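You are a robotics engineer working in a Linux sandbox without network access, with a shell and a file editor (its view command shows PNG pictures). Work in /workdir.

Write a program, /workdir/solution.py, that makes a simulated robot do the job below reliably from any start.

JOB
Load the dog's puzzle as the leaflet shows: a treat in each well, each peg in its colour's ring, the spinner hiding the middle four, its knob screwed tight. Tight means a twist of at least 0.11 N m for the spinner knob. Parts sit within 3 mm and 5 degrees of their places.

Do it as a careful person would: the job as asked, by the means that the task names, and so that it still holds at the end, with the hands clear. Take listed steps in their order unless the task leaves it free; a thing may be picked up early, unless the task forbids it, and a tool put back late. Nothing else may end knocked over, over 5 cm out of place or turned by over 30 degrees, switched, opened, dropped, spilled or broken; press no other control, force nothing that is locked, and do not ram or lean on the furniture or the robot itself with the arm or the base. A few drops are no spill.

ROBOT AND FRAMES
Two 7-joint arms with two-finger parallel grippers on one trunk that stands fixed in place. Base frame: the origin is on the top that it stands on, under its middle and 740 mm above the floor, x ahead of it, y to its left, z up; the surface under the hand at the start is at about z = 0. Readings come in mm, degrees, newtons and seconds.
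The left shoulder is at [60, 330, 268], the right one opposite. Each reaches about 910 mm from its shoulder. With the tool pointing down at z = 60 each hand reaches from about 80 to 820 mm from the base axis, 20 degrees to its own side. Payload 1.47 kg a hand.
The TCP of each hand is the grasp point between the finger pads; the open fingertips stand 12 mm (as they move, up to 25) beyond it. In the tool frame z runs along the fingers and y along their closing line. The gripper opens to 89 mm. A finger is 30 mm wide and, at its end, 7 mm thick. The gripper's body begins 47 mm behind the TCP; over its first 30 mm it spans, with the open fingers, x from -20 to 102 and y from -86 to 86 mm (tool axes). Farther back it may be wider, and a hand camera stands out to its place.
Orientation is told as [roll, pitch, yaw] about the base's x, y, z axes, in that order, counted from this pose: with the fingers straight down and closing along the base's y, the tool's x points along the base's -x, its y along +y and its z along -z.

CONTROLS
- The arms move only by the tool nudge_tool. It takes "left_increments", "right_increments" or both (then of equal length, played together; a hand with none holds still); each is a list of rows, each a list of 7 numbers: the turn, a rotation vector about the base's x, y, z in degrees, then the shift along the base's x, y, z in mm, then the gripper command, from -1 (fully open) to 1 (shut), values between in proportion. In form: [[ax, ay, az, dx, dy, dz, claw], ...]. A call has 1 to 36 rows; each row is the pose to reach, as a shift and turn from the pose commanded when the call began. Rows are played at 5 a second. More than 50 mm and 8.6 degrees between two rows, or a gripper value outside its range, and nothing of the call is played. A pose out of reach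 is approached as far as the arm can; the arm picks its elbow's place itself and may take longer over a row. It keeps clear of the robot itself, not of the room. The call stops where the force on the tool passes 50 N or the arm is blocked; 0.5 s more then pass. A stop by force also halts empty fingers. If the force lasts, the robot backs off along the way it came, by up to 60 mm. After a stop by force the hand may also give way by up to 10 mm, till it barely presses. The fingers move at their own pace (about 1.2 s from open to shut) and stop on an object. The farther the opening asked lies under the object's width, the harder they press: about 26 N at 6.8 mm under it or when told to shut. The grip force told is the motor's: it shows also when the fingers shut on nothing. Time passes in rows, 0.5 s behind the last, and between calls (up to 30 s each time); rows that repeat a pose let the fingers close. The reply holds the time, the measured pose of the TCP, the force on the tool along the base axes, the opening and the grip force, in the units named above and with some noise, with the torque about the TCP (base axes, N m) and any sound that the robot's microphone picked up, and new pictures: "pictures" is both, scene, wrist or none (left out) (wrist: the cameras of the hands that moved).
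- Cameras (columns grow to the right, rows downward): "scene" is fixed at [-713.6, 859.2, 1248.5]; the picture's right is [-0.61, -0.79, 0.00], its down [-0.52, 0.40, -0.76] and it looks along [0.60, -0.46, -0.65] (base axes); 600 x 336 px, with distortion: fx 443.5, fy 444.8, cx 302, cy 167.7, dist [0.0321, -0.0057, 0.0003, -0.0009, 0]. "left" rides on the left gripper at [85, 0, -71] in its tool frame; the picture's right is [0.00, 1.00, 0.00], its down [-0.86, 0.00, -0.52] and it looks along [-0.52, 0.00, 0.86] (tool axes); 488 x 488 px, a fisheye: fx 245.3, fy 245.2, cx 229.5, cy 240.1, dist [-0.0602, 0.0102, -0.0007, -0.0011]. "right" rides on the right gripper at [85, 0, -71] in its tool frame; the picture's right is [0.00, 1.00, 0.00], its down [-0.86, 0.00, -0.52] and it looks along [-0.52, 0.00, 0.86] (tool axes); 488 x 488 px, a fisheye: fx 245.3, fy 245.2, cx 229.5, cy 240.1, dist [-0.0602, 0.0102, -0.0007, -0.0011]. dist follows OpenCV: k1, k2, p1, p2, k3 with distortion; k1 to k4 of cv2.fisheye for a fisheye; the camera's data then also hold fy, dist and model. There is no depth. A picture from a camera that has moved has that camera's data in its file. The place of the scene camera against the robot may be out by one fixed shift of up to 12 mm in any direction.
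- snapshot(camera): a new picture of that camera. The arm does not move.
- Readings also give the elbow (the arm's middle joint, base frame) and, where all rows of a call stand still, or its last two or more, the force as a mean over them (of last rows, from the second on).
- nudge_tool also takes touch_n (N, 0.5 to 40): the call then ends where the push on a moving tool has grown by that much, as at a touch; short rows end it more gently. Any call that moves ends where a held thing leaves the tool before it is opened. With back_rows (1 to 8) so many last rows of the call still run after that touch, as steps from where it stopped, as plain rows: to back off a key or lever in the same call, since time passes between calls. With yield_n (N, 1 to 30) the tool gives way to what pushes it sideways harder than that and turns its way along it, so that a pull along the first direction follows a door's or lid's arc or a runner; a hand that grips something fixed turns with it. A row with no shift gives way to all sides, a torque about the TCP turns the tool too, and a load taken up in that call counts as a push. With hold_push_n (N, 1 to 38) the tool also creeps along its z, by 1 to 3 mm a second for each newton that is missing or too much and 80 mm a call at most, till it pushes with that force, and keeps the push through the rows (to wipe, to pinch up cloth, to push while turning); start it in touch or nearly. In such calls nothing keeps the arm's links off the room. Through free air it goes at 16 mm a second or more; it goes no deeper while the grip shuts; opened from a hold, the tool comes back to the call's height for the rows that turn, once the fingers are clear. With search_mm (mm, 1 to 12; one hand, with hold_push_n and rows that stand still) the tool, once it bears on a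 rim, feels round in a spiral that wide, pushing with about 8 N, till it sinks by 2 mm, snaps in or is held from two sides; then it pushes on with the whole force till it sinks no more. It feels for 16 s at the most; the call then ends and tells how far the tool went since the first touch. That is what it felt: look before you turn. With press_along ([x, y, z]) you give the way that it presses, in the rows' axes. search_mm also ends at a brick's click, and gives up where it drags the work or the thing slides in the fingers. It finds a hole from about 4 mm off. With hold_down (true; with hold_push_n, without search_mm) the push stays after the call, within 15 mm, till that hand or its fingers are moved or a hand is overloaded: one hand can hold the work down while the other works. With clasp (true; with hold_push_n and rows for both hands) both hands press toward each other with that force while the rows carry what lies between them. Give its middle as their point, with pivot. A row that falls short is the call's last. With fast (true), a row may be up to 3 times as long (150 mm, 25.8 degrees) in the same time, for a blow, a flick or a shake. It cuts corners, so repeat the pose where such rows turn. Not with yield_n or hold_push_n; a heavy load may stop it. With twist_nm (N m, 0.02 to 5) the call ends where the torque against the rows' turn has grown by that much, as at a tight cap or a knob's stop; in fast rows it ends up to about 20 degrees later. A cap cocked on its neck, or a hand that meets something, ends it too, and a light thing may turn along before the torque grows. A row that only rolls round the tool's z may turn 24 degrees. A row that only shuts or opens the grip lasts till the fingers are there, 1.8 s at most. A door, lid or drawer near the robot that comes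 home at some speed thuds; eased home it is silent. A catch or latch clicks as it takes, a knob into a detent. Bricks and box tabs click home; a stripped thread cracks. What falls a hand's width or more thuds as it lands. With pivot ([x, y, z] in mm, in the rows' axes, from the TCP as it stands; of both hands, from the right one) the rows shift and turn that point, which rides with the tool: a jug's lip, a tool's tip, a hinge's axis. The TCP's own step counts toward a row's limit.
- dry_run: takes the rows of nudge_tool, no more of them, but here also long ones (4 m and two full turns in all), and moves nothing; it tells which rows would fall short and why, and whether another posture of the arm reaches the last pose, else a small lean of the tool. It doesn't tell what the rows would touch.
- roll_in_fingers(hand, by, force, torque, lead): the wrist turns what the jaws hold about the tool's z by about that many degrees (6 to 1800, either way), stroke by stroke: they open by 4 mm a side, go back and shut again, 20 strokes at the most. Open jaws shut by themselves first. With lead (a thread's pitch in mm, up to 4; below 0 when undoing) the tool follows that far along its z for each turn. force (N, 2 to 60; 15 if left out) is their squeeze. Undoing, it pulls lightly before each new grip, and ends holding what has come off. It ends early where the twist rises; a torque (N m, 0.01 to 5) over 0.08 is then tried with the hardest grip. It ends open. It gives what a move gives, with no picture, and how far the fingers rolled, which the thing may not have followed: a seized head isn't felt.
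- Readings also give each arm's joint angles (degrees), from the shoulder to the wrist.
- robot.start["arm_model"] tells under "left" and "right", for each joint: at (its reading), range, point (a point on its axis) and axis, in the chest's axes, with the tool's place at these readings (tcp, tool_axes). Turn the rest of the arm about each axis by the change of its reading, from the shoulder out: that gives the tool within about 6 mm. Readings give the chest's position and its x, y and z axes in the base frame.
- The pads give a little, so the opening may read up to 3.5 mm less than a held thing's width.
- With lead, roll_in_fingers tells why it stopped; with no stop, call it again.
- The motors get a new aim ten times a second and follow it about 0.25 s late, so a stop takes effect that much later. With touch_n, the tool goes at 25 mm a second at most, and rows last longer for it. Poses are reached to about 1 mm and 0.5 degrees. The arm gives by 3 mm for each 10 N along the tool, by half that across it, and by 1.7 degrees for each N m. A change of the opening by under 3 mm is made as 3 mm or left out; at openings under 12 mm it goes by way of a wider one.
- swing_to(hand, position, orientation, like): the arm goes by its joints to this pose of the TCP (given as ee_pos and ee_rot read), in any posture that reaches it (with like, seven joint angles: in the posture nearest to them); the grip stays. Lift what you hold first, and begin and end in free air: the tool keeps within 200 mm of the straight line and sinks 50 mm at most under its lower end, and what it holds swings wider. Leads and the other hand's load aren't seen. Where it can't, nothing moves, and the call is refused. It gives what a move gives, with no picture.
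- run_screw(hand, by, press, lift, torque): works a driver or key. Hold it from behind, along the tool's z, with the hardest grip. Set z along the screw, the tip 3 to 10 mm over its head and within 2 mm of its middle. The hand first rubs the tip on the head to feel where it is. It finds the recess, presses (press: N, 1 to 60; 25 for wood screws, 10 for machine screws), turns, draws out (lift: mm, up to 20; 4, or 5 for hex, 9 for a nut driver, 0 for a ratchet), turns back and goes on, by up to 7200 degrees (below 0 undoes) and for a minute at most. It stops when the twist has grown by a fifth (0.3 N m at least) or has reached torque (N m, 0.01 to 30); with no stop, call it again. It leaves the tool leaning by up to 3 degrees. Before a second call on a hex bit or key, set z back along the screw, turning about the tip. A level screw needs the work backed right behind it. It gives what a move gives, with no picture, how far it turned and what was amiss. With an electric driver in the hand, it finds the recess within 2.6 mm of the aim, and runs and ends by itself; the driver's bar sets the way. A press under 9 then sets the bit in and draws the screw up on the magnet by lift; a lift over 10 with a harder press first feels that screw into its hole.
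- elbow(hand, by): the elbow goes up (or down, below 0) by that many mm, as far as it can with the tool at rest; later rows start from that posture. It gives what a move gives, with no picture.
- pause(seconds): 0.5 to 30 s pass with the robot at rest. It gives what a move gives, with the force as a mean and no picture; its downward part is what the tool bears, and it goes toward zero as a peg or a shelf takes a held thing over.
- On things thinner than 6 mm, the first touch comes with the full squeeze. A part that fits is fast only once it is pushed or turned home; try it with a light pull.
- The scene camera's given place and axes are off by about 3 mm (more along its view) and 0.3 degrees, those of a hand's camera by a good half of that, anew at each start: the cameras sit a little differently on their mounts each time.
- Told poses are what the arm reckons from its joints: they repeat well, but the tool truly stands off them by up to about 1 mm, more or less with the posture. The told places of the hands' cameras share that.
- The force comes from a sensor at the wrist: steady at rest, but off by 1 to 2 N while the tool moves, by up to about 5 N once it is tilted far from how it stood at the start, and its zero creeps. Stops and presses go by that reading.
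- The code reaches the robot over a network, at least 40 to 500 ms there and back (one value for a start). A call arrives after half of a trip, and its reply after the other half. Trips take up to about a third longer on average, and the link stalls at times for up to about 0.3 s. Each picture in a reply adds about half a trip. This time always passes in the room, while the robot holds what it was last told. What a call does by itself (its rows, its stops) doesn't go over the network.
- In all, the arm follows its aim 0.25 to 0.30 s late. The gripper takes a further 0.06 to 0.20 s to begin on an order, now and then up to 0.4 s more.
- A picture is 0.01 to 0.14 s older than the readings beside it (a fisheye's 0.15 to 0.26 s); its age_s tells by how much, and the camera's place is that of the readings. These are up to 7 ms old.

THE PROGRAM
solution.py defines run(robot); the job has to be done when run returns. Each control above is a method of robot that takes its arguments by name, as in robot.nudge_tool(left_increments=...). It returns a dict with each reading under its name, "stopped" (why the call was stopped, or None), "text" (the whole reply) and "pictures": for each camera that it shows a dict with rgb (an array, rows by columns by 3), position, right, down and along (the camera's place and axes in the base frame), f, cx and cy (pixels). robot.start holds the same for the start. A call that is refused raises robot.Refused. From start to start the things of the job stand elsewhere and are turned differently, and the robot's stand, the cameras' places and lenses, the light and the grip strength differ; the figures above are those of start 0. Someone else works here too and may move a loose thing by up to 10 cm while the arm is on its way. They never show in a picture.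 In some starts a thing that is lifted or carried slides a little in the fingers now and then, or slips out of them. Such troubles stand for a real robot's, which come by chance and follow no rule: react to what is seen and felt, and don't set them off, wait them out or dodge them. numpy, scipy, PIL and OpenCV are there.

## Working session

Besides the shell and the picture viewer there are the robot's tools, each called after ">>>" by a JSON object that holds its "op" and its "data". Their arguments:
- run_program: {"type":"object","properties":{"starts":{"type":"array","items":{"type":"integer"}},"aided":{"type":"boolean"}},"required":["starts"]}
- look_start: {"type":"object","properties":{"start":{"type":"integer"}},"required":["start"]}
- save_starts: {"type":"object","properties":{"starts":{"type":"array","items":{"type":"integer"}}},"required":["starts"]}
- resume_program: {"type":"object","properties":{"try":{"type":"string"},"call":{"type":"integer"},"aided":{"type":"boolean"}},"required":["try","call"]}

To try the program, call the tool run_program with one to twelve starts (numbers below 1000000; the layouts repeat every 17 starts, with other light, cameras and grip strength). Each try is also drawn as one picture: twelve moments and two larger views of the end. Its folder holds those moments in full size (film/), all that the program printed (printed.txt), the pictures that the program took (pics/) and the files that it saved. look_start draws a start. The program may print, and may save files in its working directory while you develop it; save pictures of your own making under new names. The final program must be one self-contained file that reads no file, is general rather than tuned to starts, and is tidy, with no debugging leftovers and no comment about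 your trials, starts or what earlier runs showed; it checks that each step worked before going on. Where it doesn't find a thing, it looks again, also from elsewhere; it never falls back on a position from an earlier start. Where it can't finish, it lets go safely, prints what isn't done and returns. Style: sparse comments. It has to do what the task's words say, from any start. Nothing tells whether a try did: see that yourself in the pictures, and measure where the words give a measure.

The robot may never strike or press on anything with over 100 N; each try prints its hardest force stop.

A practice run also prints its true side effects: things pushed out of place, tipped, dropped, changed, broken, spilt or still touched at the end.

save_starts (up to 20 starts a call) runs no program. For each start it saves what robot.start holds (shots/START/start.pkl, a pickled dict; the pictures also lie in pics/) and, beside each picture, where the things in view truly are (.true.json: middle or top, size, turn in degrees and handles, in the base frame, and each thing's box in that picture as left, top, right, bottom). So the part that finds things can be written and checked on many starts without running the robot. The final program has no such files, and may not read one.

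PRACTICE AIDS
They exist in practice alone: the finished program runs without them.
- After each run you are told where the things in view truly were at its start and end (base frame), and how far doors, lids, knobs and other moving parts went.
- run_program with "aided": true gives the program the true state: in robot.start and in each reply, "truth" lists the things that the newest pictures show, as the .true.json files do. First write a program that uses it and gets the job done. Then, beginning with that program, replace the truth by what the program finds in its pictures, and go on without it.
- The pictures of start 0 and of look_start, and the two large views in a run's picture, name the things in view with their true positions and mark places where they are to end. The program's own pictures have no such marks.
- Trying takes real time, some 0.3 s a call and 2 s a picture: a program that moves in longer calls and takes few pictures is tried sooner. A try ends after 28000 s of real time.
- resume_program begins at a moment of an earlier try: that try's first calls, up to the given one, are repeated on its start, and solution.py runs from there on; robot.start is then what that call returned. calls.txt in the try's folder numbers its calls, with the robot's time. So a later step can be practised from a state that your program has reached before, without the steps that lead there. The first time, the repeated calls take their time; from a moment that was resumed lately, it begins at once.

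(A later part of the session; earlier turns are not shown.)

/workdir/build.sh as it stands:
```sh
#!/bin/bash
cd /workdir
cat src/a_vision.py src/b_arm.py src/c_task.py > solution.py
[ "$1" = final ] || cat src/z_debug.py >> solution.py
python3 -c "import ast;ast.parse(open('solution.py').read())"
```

```bash
cd /workdir; sed -n 296,490p src/c_task.py
```

```text
        self.kind = kind
        self.survey(lambda: self.stray is not None or self.seen[kind])
        for xy in SEARCH_GRID:
            if self.stray is None and not self.seen[kind]:
                self.examine(xy)
        if self.stray is not None:
            return self.stray
        if not self.seen[kind]:
            raise Trouble('not found')
        if kind == 'treat':
            return max(self.seen[kind], key=lambda p: min(apart(p[:2, 3], arm.base) for arm in self.arms) + 99 * p[2, 3])
        return self.seen[kind][-1]

    def hover_over(self, kind, pose, target):
        """Brings an open hand over the part, following it if it was moved. Gives its pose, the stance for it and the view."""
        for _ in range(4):
            options = self.grasps(kind, pose, target)
            if not options[0][1].calibrated:
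                self.calibrate(options[0][1])
            for arm in self.arms:
                arm.asked_opening = grip_for(kind, pose)[0] + 24
            self.forget(kind, pose)
            stance = self.approach(options)
            view = self.arm.view()
            found = self.note(view)[kind]
            if pose is self.stray:
                return pose, stance, view
            if not found:
                raise Trouble('not where it was')
            expected, pose = pose, min(found, key=lambda p: apart(p[:2, 3], pose[:2, 3]))
            if apart(expected[:2, 3], pose[:2, 3]) < 15:
                return pose, self.grasp_stance(kind, pose, *stance[3:]), view
        raise Trouble('it keeps moving')

    def pick(self, kind, target):
        """Takes a part of this kind and lifts it."""
        pose, stance, far = self.hover_over(kind, self.find(kind), target)
        arm, shape, fallen = self.arm, SHAPES[kind], pose is self.stray
        self.stray, (width, band, _) = None, grip_for(kind, pose)
        tips = apply(tool_pose(stance), [(x, 0, fingertip(width)) for x in (-14, 14)])[:, 2].min()
        rise = apply(pose, shape.lumps[0 if width == FOOT_GRIP[0] else -1])[:, 2].max() + 12 - tips
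        if not (arm.move(at_height(stance, max(stance[2] + rise, 90))) and
                arm.move(at_height(stance, stance[2] + rise), 5, touch_n=6)):
            raise Trouble('the hand met something')
        near = arm.view()
        self.forget(kind, pose)
        if kind == 'treat' and not fallen:
            pose = fit(shape, pose, [far, near], (5, 5, 5, 0, 0, 0))[0]
            pose[2, 3] = min((0.0, TRAY_FLOOR, BOARD_TOP), key=lambda z: abs(z - pose[2, 3]))
        spread = (1, 1, 0, 0, 0, 2) if fallen else (5, 5, 0, 0, 0, 20 * (kind in SYMMETRY))
        pose, match = fit(shape, pose, [near], spread, (3, 2) if fallen else (8, 5, 3, 2))
        if match < (0.25 if fallen else 0.5):
            raise Trouble('not where it was')
        stance = self.grasp_stance(kind, pose, *stance[3:])
        above = at_height(stance, stance[2] + rise - 4)
        arm.asked_opening = grip_width(kind, np.linalg.inv(tool_pose(stance)) @ pose) + 14
        arm.play(line(arm.stance(), above, 5) + [above] * 4 * fallen + line(above, stance, 5), touch_n=5)
        short = arm.stance()[2] - stance[2]
        if short > (7.5 if lean_of(pose) > 45 else 2.5):
            raise Trouble('the fingers met something')
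        if short > 2.5:
            arm.move(arm.stance() + [0, 0, 1.5, 0, 0])
        arm.grip(0)
        self.load, self.held = kind, np.linalg.inv(arm.tool()) @ pose
        self.held[1, 3] -= apply(self.held, [0, 0, band])[1]
        self.askew = lean_of(pose) > 6 or kind in COLOURS and on_board(self.board, pose[:2, 3])
        self.see_held(standing=True)
        arm.rise()
        self.check_grip()

    def fetch(self, kind, target):
        """Takes a part, and takes it anew until it is held squarely by a hand that reaches the target."""
        for _ in range(5):
            if not self.load:
                self.pick(kind, target)
            if not (self.askew or apart(target, self.arm.base) > 700 or kind == 'knob' and lean_of(self.held) < 177):
                return
            self.set_down(target)
        raise Trouble('no good grip')

    def check_grip(self):
        if self.load and abs(self.arm.read('opening') - grip_width(self.load, self.held) + 1.7) > 5:
            self.load = None
            raise Trouble('it is not in the fingers')

    def see_held(self, standing=False):
        """Measures anew how the part lies in the fingers, and gives the view."""
        self.check_grip()
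        view, shape = self.arm.view(), SHAPES[self.load]
        frame, spin = turn('z', self.arm.stance()[3]), 5 * (self.load in SYMMETRY)
        pose = view.tool @ self.held
        if standing:
            slid, match = fit(shape, pose, [view], (3, 1, 0, 0, 0, spin), (6, 4, 3, 2), frame=frame)
        else:
            # A carried part may slide down; a shift across is believed only where it explains the picture clearly better.
            slid, match = best_of(fit(shape, pose_of([0, 0, -drop]) @ pose, [view], (0, 0.5, 4, 0, 0, spin), (5, 3, 2), frame=frame)
                                  for drop in (0, 4, 8))
            shifted, better = fit(shape, slid, [view], (4, 0.5, 4, 0, 0, spin), frame=frame)
            if better > max(match + 0.15, 0.65):
                slid, match = shifted, better
        if match > 0.4:
            self.held = np.linalg.inv(view.tool) @ slid
        return view

    def foot(self):
        return (self.arm.tool() @ self.held)[2, 3]

    def let_go(self):
        self.arm.grip(self.arm.read('opening') + 13.5)
        self.load = None
        self.arm.rise()

    def set_down(self, target):
        """Stands the held part on a bare spot, from where an upright hand can take it to the target."""
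        arm, kind = self.arm, self.load
        radius, columns = TIERS[kind][0][0], np.array(self.columns())

        def awkwardness(arm, xy):
            return max(0, abs(apart(xy, arm.base) - 450) - 190)

        def penalty(xy):
            room = min(np.min(np.hypot(*(columns[:, :2] - xy).T) - columns[:, 2]), 520 - xy[0],
                       np.max(abs(apply(np.linalg.inv(self.board), [*xy, 0])[:2]) - BOARD_HALF)) - radius
            return 3 * max(0, 45 - room) + awkwardness(arm, xy) + 0.03 * apart(xy, arm.stance()) + \
                min(awkwardness(a, xy) + awkwardness(a, target) for a in self.arms)
        spots = sorted(map(np.array, itertools.product(range(160, 481, 20), range(-560, 561, 20))), key=penalty)
        for _ in range(8):
            xy = spots[0]
            spots = [spot for spot in spots if apart(spot, xy) > 70]
            stances = [self.placing_stance(np.r_[xy, 0], arm.yaw_for(xy, roll)) for roll in range(20, 341, 20)]
            opening = grip_width(kind, self.held) + 12
            stance = self.approach([(self.strain(arm, s) + self.crowding(s, opening), arm, s) for s in stances])
            view = self.see_held()
            pixels = view.project(lathe([(r, 0) for r in np.linspace(5, radius + 22, 6)], xy))
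            visible = view.sample(view.clear * (1 - view.cover(self.carried(view), 4)), pixels) > 0.99
            if np.sum(visible & (view.sample(view.mask('bare'), pixels) < 0.5)) > 0.06 * visible.sum():
                continue
            arm.move(self.placing_stance(np.r_[xy, -3], stance[3]), 5, touch_n=3)
            self.check_grip()
            pose = arm.tool() @ self.held
            if SHAPES[kind].levels(pose)[0] < (10 if self.askew else 6):
                self.let_go()
                if self.askew:
                    return self.examine(xy)
                return self.seen[kind].append(upright(xy, 0, yaw_of(pose)))
            arm.rise()
        raise Trouble('no free spot')

    # Putting a part in its place

    def bring(self, kind, spot, hover, seat):
        """Fetches a part, and centres it with its foot at the height hover over its place on the board."""
        self.fetch(kind, self.site(spot))
        arm = self.arm
        for _ in range(4):
            point, options = self.site(spot), []
            for roll in range(20, 341, 10):
                stance = self.fitting_stance(spot, seat, arm.yaw_for(point, roll))
                blind = 0.03 * apart(apply(tool_pose(stance), CAMERA_IN_TOOL), self.board[:2, 3])
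                unwound = 0.1 * abs(roll - 180 - 140 * arm.side) * (kind == 'knob')
                options.append((self.strain(arm, stance) + self.crowding(stance, GRIPS[kind][0] + 12, point, True) + blind + unwound,
                                arm, stance))
            self.approach(options)
            if not self.see_board(self.see_held()):
                self.survey(lambda: self.see_board(arm.view()), [arm])
            elif apart(point, self.site(spot)) < 15:
                return self.align(spot, hover)
        raise Trouble('the board keeps moving')

    def align(self, spot, z):
        """Centres the part over its place with its foot at this height, by what the camera sees of both."""
        arm = self.arm
        for _ in range(4):
            stance = self.fitting_stance(spot, z, arm.stance()[3])
            arm.play(line(arm.stance(), stance, 20) + [stance])
            if not self.see_board(self.see_held(), spot):
                raise Trouble('the board is not in sight')
            miss = self.fitting_stance(spot, z, arm.stance()[3]) - arm.stance()
            if np.linalg.norm(miss[:3]) < 2.5 and np.linalg.norm(miss[3:]) < 3:
                return
            if np.linalg.norm(miss[:2]) > 15:
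                break
        raise Trouble('it does not come over its place')

    def lower(self, spot, z, force):
        """Lowers the part straight into its place, until its foot is at this height or it touches."""
        arm = self.arm
        goal = self.fitting_stance(spot, z, arm.stance()[3])
        arm.play([at_height(goal, arm.stance()[2])] + line(at_height(goal, arm.stance()[2]), goal, 1.5), touch_n=force)
        self.check_grip()

    def insert(self, spot, mouth, seat):
        """Lowers the part to its seat, and feels for the way in if it bears on the rim."""
        arm, peg = self.arm, self.load in COLOURS
        # The push of a spiral search would swing a peg in the fingers, so that is tried at a few places instead.
```

```bash
cd /workdir; sed -n 1,330p src/a_vision.py
```

```text
"""Loads the dog puzzle in the leaflet's order: middle treats, spinner, knob, corner treats, pegs."""
import itertools

import cv2
import numpy as np
from scipy.spatial.transform import Rotation

# Lengths are in mm and angles in degrees. A pose is a 4 x 4 matrix; a part's origin is the middle of its foot.
BOARD_HALF = np.array([155.0, 95.0])
BOARD_TOP, LEDGE, PIT_FLOOR, POST_SHOULDER, POST_TOP = 36.0, 26.0, 7.0, 65.0, 77.0
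TRAY_FLOOR = 4.0
SIGNS = np.array([(1, 1), (-1, 1), (-1, -1), (1, -1)])
MIDDLE_WELLS = SIGNS * 32.9
CORNER_WELLS = SIGNS * np.array([113.0, 52.0])
WELLS = np.vstack([MIDDLE_WELLS, CORNER_WELLS])
COLOURS = ('blue', 'green', 'yellow', 'red')
TABLE_RGB = np.array([112.0, 118.0, 126.0])
TOOL_DOWN = np.diag([-1.0, 1.0, -1.0])


def turn(axes, angles):
    return Rotation.from_euler(axes, angles, degrees=True).as_matrix()


def pose_of(position, rotation=np.eye(3)):
    pose = np.eye(4)
    pose[:3, :3], pose[:3, 3] = rotation, position
    return pose


def upright(xy, z, yaw=0.0):
    return pose_of([xy[0], xy[1], z], turn('z', yaw))


def apply(pose, points):
    return np.asarray(points, float) @ pose[:3, :3].T + pose[:3, 3]


def yaw_of(pose):
    return np.degrees(np.arctan2(pose[1, 0], pose[0, 0]))


def lean_of(pose):
    return np.degrees(np.arccos(np.clip(pose[2, 2], -1, 1)))


def heading(angle):
    return np.stack([np.cos(np.radians(angle)), np.sin(np.radians(angle))], -1)


def wrap(angle, period=360.0):
    return (angle + period / 2) % period - period / 2


def apart(a, b):
    return float(np.hypot(a[0] - b[0], a[1] - b[1]))


def circle(radius, z, centre=(0, 0), n=48):
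    return np.c_[centre + radius * heading(np.arange(n) * 360 / n), np.full(n, float(z))]


def lathe(profile, centre=(0, 0), n=48):
    return np.vstack([circle(r, z, centre, n) for r, z in profile])


def fingertip(opening):
    """How far the fingertips stand beyond the TCP; they swing on links."""
    return np.sqrt(55.0 ** 2 - (opening / 2 - 9.0) ** 2) - 30.0


class View:
    """A white-balanced picture of a hand camera, with colour masks."""

    def __init__(self, picture, mount, tool, opening):
        u, _, vt = np.linalg.svd(np.array([picture['right'], picture['down'], picture['along']], float))
        self.axes, self.told_eye = u @ vt, np.array(picture['position'], float)
        self.focal = np.array([picture['f'], picture['fy']])
        self.middle = np.array([picture['cx'], picture['cy']])
        self.dist = np.array(picture['dist'], float)
        self.tool, self.opening = tool, opening
        self.set_mount(mount)
        rgb = cv2.GaussianBlur(picture['rgb'].astype(np.float32), (0, 0), 0.7)
        self.clear = self._clear_of_gripper(rgb.shape[:2])
        self.rgb = rgb * (TABLE_RGB / self._table_colour(rgb)).astype(np.float32)
        self.hue, self.sat, self.val = cv2.split(cv2.cvtColor(self.rgb, cv2.COLOR_RGB2HSV))
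        self.hue = wrap(self.hue - 150) + 150
        # Where red is overexposed, only the ratio of green to blue tells wood from orange.
        self.burnt = (rgb[..., 0] > 246) * self.rgb[..., 1] / (self.rgb[..., 2] + 1)
        self.masks = {}

    def set_mount(self, mount):
        self.eye = self.told_eye + mount[:3] @ self.axes
        self.frame = Rotation.from_rotvec(mount[3:], degrees=True).as_matrix().T @ self.axes

    def _bend(self, angle):
        a2, k = angle * angle, self.dist
        return angle * (1 + a2 * (k[0] + a2 * (k[1] + a2 * (k[2] + a2 * k[3]))))

    def project(self, points):
        q = (np.asarray(points, float) - self.eye) @ self.frame.T
        r = np.hypot(q[..., 0], q[..., 1]) + 1e-9
        return q[..., :2] * (self._bend(np.minimum(np.arctan2(r, q[..., 2]), 1.4)) / r)[..., None] * self.focal + self.middle

    def on_level(self, pixel, z):
        q = (np.asarray(pixel, float) - self.middle) / self.focal
        r = np.linalg.norm(q) + 1e-9
        angles = np.linspace(0, 1.4, 400)
        angle = np.interp(r, self._bend(angles), angles)
        ray = np.r_[q / r * np.sin(angle), np.cos(angle)] @ self.frame
        return self.eye + ray * (z - self.eye[2]) / min(ray[2], -1e-3)

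    def _clear_of_gripper(self, size):
        rows, cols = np.indices(size)
        radius = np.hypot(cols - size[1] / 2, rows - size[0] / 2)
        clear = ((radius < 236) & (rows > 2) & (rows < self.middle[1] + 128)).astype(np.uint8)
        inner, tip = self.opening / 2 - 1.0, fingertip(self.opening)
        for side in (-1, 1):
            for block in ([(15.5, inner, inner + 10, tip + 1), (17, inner, inner + 16, tip - 40)],
                          [(19, inner + 4, inner + 26, tip - 28), (20, inner, inner + 46, -47)]):
                corners = [(sx * x, side * y, z) for x, y0, y1, z in block for y in (y0, y1) for sx in (-1, 1)]
                hull = cv2.convexHull(self.project(apply(self.tool, corners)).round().astype(np.int32))
                cv2.fillConvexPoly(clear, hull, 0)
        return clear.astype(np.float32)

    def _table_colour(self, rgb):
        x, y = np.meshgrid(np.arange(90, 540, 8.0), np.arange(-450, 450, 8.0) + self.eye[1] * 0.7)
        pixels = self.project(np.stack([x, y, 0 * x], -1))
        colours = self.sample(rgb, pixels)[self.sample(self.clear, pixels) > 0.99]
        red, green, blue = colours.T
        grey = colours[(red < 1.18 * blue) & (red > 0.62 * blue) & (abs(2 * green - red - blue) < 0.2 * green) & (green > 45)]
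        if len(grey) < 20:
            return TABLE_RGB
        return np.median(grey[grey[:, 1] <= np.percentile(grey[:, 1], 85)], 0)

    @staticmethod
    def sample(image, pixels):
        grid = pixels.astype(np.float32).reshape(-1, pixels.shape[-2], 2)
        values = cv2.remap(image, grid[..., 0], grid[..., 1], cv2.INTER_LINEAR, borderValue=0)
        return values.reshape(pixels.shape[:-1] + image.shape[2:])

    def mask(self, name):
        if name not in self.masks:
            self.masks[name] = self._classify(name).astype(np.float32)
        return self.masks[name]

    def _classify(self, name):
        def band(hue, sat, val=(35, 999)):
            return np.logical_and.reduce([(c > lo) & (c < hi) for c, (lo, hi) in
                                          ((self.hue, hue), (self.sat, sat), (self.val, val))])
        if name == 'wood':
            woody = band((24, 38), (0.28, 0.59), (100, 999)) & (self.burnt == 0) | (self.burnt > 1.2) & (self.burnt < 1.56)
            return woody & (self.val > 0.72 * (np.percentile(self.val[woody], 65) if woody.any() else 0))
        if name == 'orange':
            return band((12, 28), (0.58, 2)) | band((14, 25), (0.5, 2), (130, 999)) | (self.burnt > 1.56) & (self.hue < 47)
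        if name == 'table':
            return (self.rgb[..., 2] > 0.93 * self.rgb[..., 0]) & (self.sat < 0.3) & (self.val > 45)
        if name == 'bare':
            return (self.mask('table') > 0) & (self.val < 150)
        if name == 'dark':
            return ((self.sat < 0.36) | (self.val < 45)) & (self.val < 135)
        return band(*{'red': ((-20, 15), (0.4, 2)), 'yellow': ((36.5, 60), (0.5, 2)),
                      'green': ((75, 160), (0.24, 2)), 'blue': ((195, 235), (0.38, 2)),
                      'filling': ((-20, 22), (0.27, 0.75), (30, 185)), 'biscuit': ((-20, 44), (0.33, 2), (25, 999))}[name])

    def share(self, name, points):
        """The share of the visible points that has this colour, and the share that is visible."""
        pixels = self.project(points)
        seen = self.sample(self.clear, pixels) > 0.99
        return (float(self.sample(self.mask(name), pixels)[seen].mean()) if seen.any() else 0.0), float(seen.mean())

    def blobs(self, name, least=12, thinnest=2):
        mask = cv2.morphologyEx((self.mask(name) * self.clear).astype(np.uint8), cv2.MORPH_OPEN, np.ones((thinnest, thinnest)))
        n, labels, stats, centres = cv2.connectedComponentsWithStats(mask, connectivity=4)
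        return [(centres[i], labels == i) for i in range(1, n) if stats[i, cv2.CC_STAT_AREA] >= least]

    def cover(self, things, grow=0):
        """The pixels that these (shape, pose) pairs take up."""
        mask = np.zeros(self.clear.shape, np.uint8)
        for shape, pose in things:
            for lump in shape.lumps:
                hull = cv2.convexHull((self.project(apply(pose, lump)) * 16).round().astype(np.int32))
                cv2.fillConvexPoly(mask, hull, 1, shift=4)
        return cv2.dilate(mask, np.ones((2 * grow + 1,) * 2, np.uint8)) if grow else mask


class Shape:
    """Convex lumps whose outline has one colour, and flat marks: (points, colour, whether it lies inside)."""

    def __init__(self, lumps=(), colour=None, marks=()):
        self.lumps, self.colour, self.marks = lumps, colour, marks
        self.height = max([lump[:, 2].max() for lump in lumps], default=0.0)

    def levels(self, pose):
        """The heights of its lowest and its highest point."""
        heights = apply(pose, np.vstack(self.lumps))[:, 2]
        return heights.min(), heights.max()

    def contours(self, view, pose):
        """Yields model points on visible edges, with their outward normals in the picture."""
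        pixels = [view.project(apply(pose, lump)).astype(np.float32) for lump in self.lumps]
        orders = [cv2.convexHull(p, returnPoints=False).ravel() for p in pixels]
        for i, (lump, order) in enumerate(zip(self.lumps, orders)):
            loop = self._even(view, pose, lump[order])
            at, normals = self._normals(view, pose, loop)
            free = np.ones(len(loop), bool)
            for j in set(range(len(orders))) - {i}:
                hull = pixels[j][orders[j]]
                free &= [cv2.pointPolygonTest(hull, (float(x), float(y)), False) < 0 for x, y in at + 1.5 * normals]
            yield loop[free], normals[free], self.colour, True
        for loop, colour, inside in self.marks:
            sight = (view.eye - apply(pose, loop[0])) @ pose[:3, 2] * np.sign(loop[0, 2] - self.height / 2)
            if sight > 0.33 * np.linalg.norm(view.eye - pose[:3, 3]) or not self.lumps:
                yield loop, self._normals(view, pose, loop)[1], colour, inside

    @staticmethod
    def _even(view, pose, loop):
        loop = np.vstack([loop, loop[:1]])
        run = np.r_[0, np.cumsum(np.linalg.norm(np.diff(view.project(apply(pose, loop)), axis=0), axis=1))]
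        steps = np.linspace(0, run[-1], int(np.clip(run[-1] / 3, 16, 80)), endpoint=False)
        return np.stack([np.interp(steps, run, column) for column in loop.T], 1)

    @staticmethod
    def _normals(view, pose, loop):
        at = view.project(apply(pose, loop))
        along = np.roll(at, -1, 0) - np.roll(at, 1, 0)
        normals = np.stack([along[:, 1], -along[:, 0]], 1) / (np.linalg.norm(along, axis=1, keepdims=True) + 1e-9)
        return at, normals * np.sign(np.sum(normals * (at - at.mean(0))))


def board_shape(middle_open):
    corners = SIGNS * BOARD_HALF
    outline = np.vstack([np.linspace(a, b, 30, endpoint=False) for a, b in zip(corners, np.roll(corners, -1, 0))])
    marks = [(np.c_[outline, np.full(len(outline), BOARD_TOP)], 'wood', True)]
    marks += [(circle(31.75, BOARD_TOP, c, 60), 'wood', False) for c in CORNER_WELLS]
    marks += [(circle(22.25, BOARD_TOP, c), 'wood', False) for c in MIDDLE_WELLS if middle_open]
    return Shape(marks=marks)


PEG_LUMPS = [lathe([(22, 0), (22.8, 1.2), (22.8, 15), (20, 18)]), lathe([(10.5, 18), (10.5, 34)]),
             lathe([(10.5, 32), (14.8, 36), (14.8, 47), (11, 51)])]
SHAPES = {colour: Shape(PEG_LUMPS, colour) for colour in COLOURS}
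SHAPES['treat'] = Shape([lathe([(11, 0), (13, 2), (13, 13.5), (11, 16)])], 'biscuit',
                        [(circle(7.1, z, n=32), 'filling', True) for z in (0, 16)])
SHAPES['spinner'] = Shape([lathe([(26, 0), (26, 7.4)], c) for c in MIDDLE_WELLS] +
                          [lathe([(28, 0), (28, 7.4)]), lathe([(15.8, 6), (15.8, 26.5), (14.5, 27.5)])], 'orange')
SHAPES['knob'] = Shape([lathe([(14.3, 0), (14.3, 18)])] +
                       [lathe([(4.2, 1.8), (4.2, 16.4)], 12.4 * heading(45 * k), 16) for k in range(8)], 'dark')
SYMMETRY = {'spinner': 90, 'knob': 45}
# The height of each part's middle, and the leans from which the search for a fallen one starts.
STRAY_GUESSES = {'treat': (8, (0, 45, 90)), 'knob': (9, (0, 45, 90)), 'spinner': (7, (0, 25, 50)),
                 **{colour: (21, (0, 20, 40, 70, 105, 140, 180)) for colour in COLOURS}}
POST = Shape([lathe([(6, BOARD_TOP), (6, POST_SHOULDER), (4, POST_TOP)], n=12)])
RING = Shape([circle(31, BOARD_TOP)])


def find_edges(view, shape, pose, reach, hidden):
    """Model points, the edge pixel found near each, its normal, and how many points were in sight."""
    steps = np.arange(-reach - 2.5, reach + 2.6, 0.5)
    found, sought = [(np.zeros((0, 3)), np.zeros((0, 2)), np.zeros((0, 2)))], 0
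    for points, normals, colour, inside in shape.contours(view, pose):
        if not len(points):
            continue
        at = view.project(apply(pose, points))
        line = at[:, None] + steps[None, :, None] * normals[:, None]
        rgb, mask = view.sample(view.rgb, line), view.sample(view.mask(colour), line)
        clear = view.sample(view.clear * (1 - hidden), line) > 0.99
        slope = np.linalg.norm(rgb[:, 6:-4] - rgb[:, 4:-6], axis=-1)
        slope = cv2.GaussianBlur(slope, (5, 1), 1.0)
        near, far = (mask[:, :-10], mask[:, 10:]) if inside else (mask[:, 10:], mask[:, :-10])
        if colour == 'dark':
            # The knob is as grey as the table, but its rim is darker than whatever lies beyond.
            shade = view.sample(view.val, line)
            far = 1.2 - np.clip(8 * (1 - shade[:, 3:-7] / (shade[:, 8:-2] + 1)), 0, 1.2)
        score = slope * (0.05 + near) * (1.2 - far) * (clear[:, :-10] & clear[:, 10:])
        rows, best = np.arange(len(at)), score.argmax(1)
        good = score[rows, best] > 2.0
        for _ in range(3):
            best = np.clip(best, 1, slope.shape[1] - 2)
            best = best + np.stack([slope[rows, best + d] for d in (-1, 0, 1)]).argmax(0) - 1
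        good &= (best > 0) & (best < slope.shape[1] - 1)
        best = np.clip(best, 1, slope.shape[1] - 2)
        a, b, c = (slope[rows, best + d] for d in (-1, 0, 1))
        shift = steps[best + 5] + 0.5 * np.clip((a - c) / (2 * np.minimum(a - 2 * b + c, -1e-6)), -1, 1)
        sight = clear[:, len(steps) // 2 - 5] & clear[:, len(steps) // 2 + 5]
        good &= sight
        sought += int(sight.sum())
        found.append((points[good], (at + shift[:, None] * normals)[good], normals[good]))
    return *(np.vstack(part) for part in zip(*found)), sought


def edge_misses(view, pose, edges):
    return np.sum((view.project(apply(pose, edges[0])) - edges[1]) * edges[2], axis=1)


def solve(misses, x, spread, scale, weights=1.0):
    """Robust least squares; each unknown is drawn toward zero according to its spread."""
    for _ in range(4):
        r = misses(x)
        jacobian = np.stack([(misses(x + 1e-3 * e) - r) / 1e-3 for e in np.eye(len(x))], 1)
        weighted = jacobian.T * (weights / (1 + (r / scale) ** 2))
        x = x - np.linalg.solve(weighted @ jacobian + np.diag(spread ** -2.0), weighted @ r + x / spread ** 2)
    return x


def moved(pose, step, frame=np.eye(3), pivot=(0, 0, 0)):
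    """The pose shifted by step[:3] and turned by step[3:] about its own point pivot, in the axes of frame."""
    centre = apply(pose, pivot)
    rotation = Rotation.from_rotvec(frame @ step[3:], degrees=True).as_matrix()
    return pose_of(centre - rotation @ centre + frame @ step[:3], rotation) @ pose


def fit(shape, pose, views, spread, reaches=(8, 5, 3, 2), others=(), frame=np.eye(3), pivot=(0, 0, 0), focus=None):
    """Draws a shape onto the pictures' edges. Gives its pose and the share of its visible outline that matched."""
    spread, step = np.maximum(np.array(spread, float), 1e-3), np.zeros(6)
    hidden = [view.cover(others, 3) for view in views]
    for reach in reaches:
        edges = [find_edges(v, shape, moved(pose, step, frame, pivot), reach, h) for v, h in zip(views, hidden)]
        points = np.vstack([e[0] for e in edges])
        if len(points) < 10:
            return pose, 0.0

        def misses(x):
            at = moved(pose, x, frame, pivot)
            return np.concatenate([edge_misses(v, at, e) for v, e in zip(views, edges)])
        weights = 1.0 if focus is None else 0.1 + 1 / (1 + (np.linalg.norm(points[:, :2] - focus, axis=1) / 70) ** 4)
        step = solve(misses, step, spread, 0.3 * reach, weights)
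    return moved(pose, step, frame, pivot), float(np.sum(abs(misses(step)) < 1.2) / max(sum(e[3] for e in edges), 25))
```

```bash
cd /workdir; ./build.sh final; md5sum solution.py final_v10.py; tail -12 solution.py
```

```text
6a1d84571b446fc544807745e69bd805  solution.py
6a1d84571b446fc544807745e69bd805  final_v10.py
        return [step[0] for step in steps] + \
               ['centring a treat' for offset in self.filled.values() if np.linalg.norm(offset) > 3]


def run(robot):
    puzzle = Puzzle(robot)
    undone = puzzle.work()
    try:
        puzzle.withdraw()
    except robot.Refused:
        undone.append('taking the hands clear')
    print('Not done: ' + ', '.join(undone) if undone else 'The puzzle is loaded.')
```

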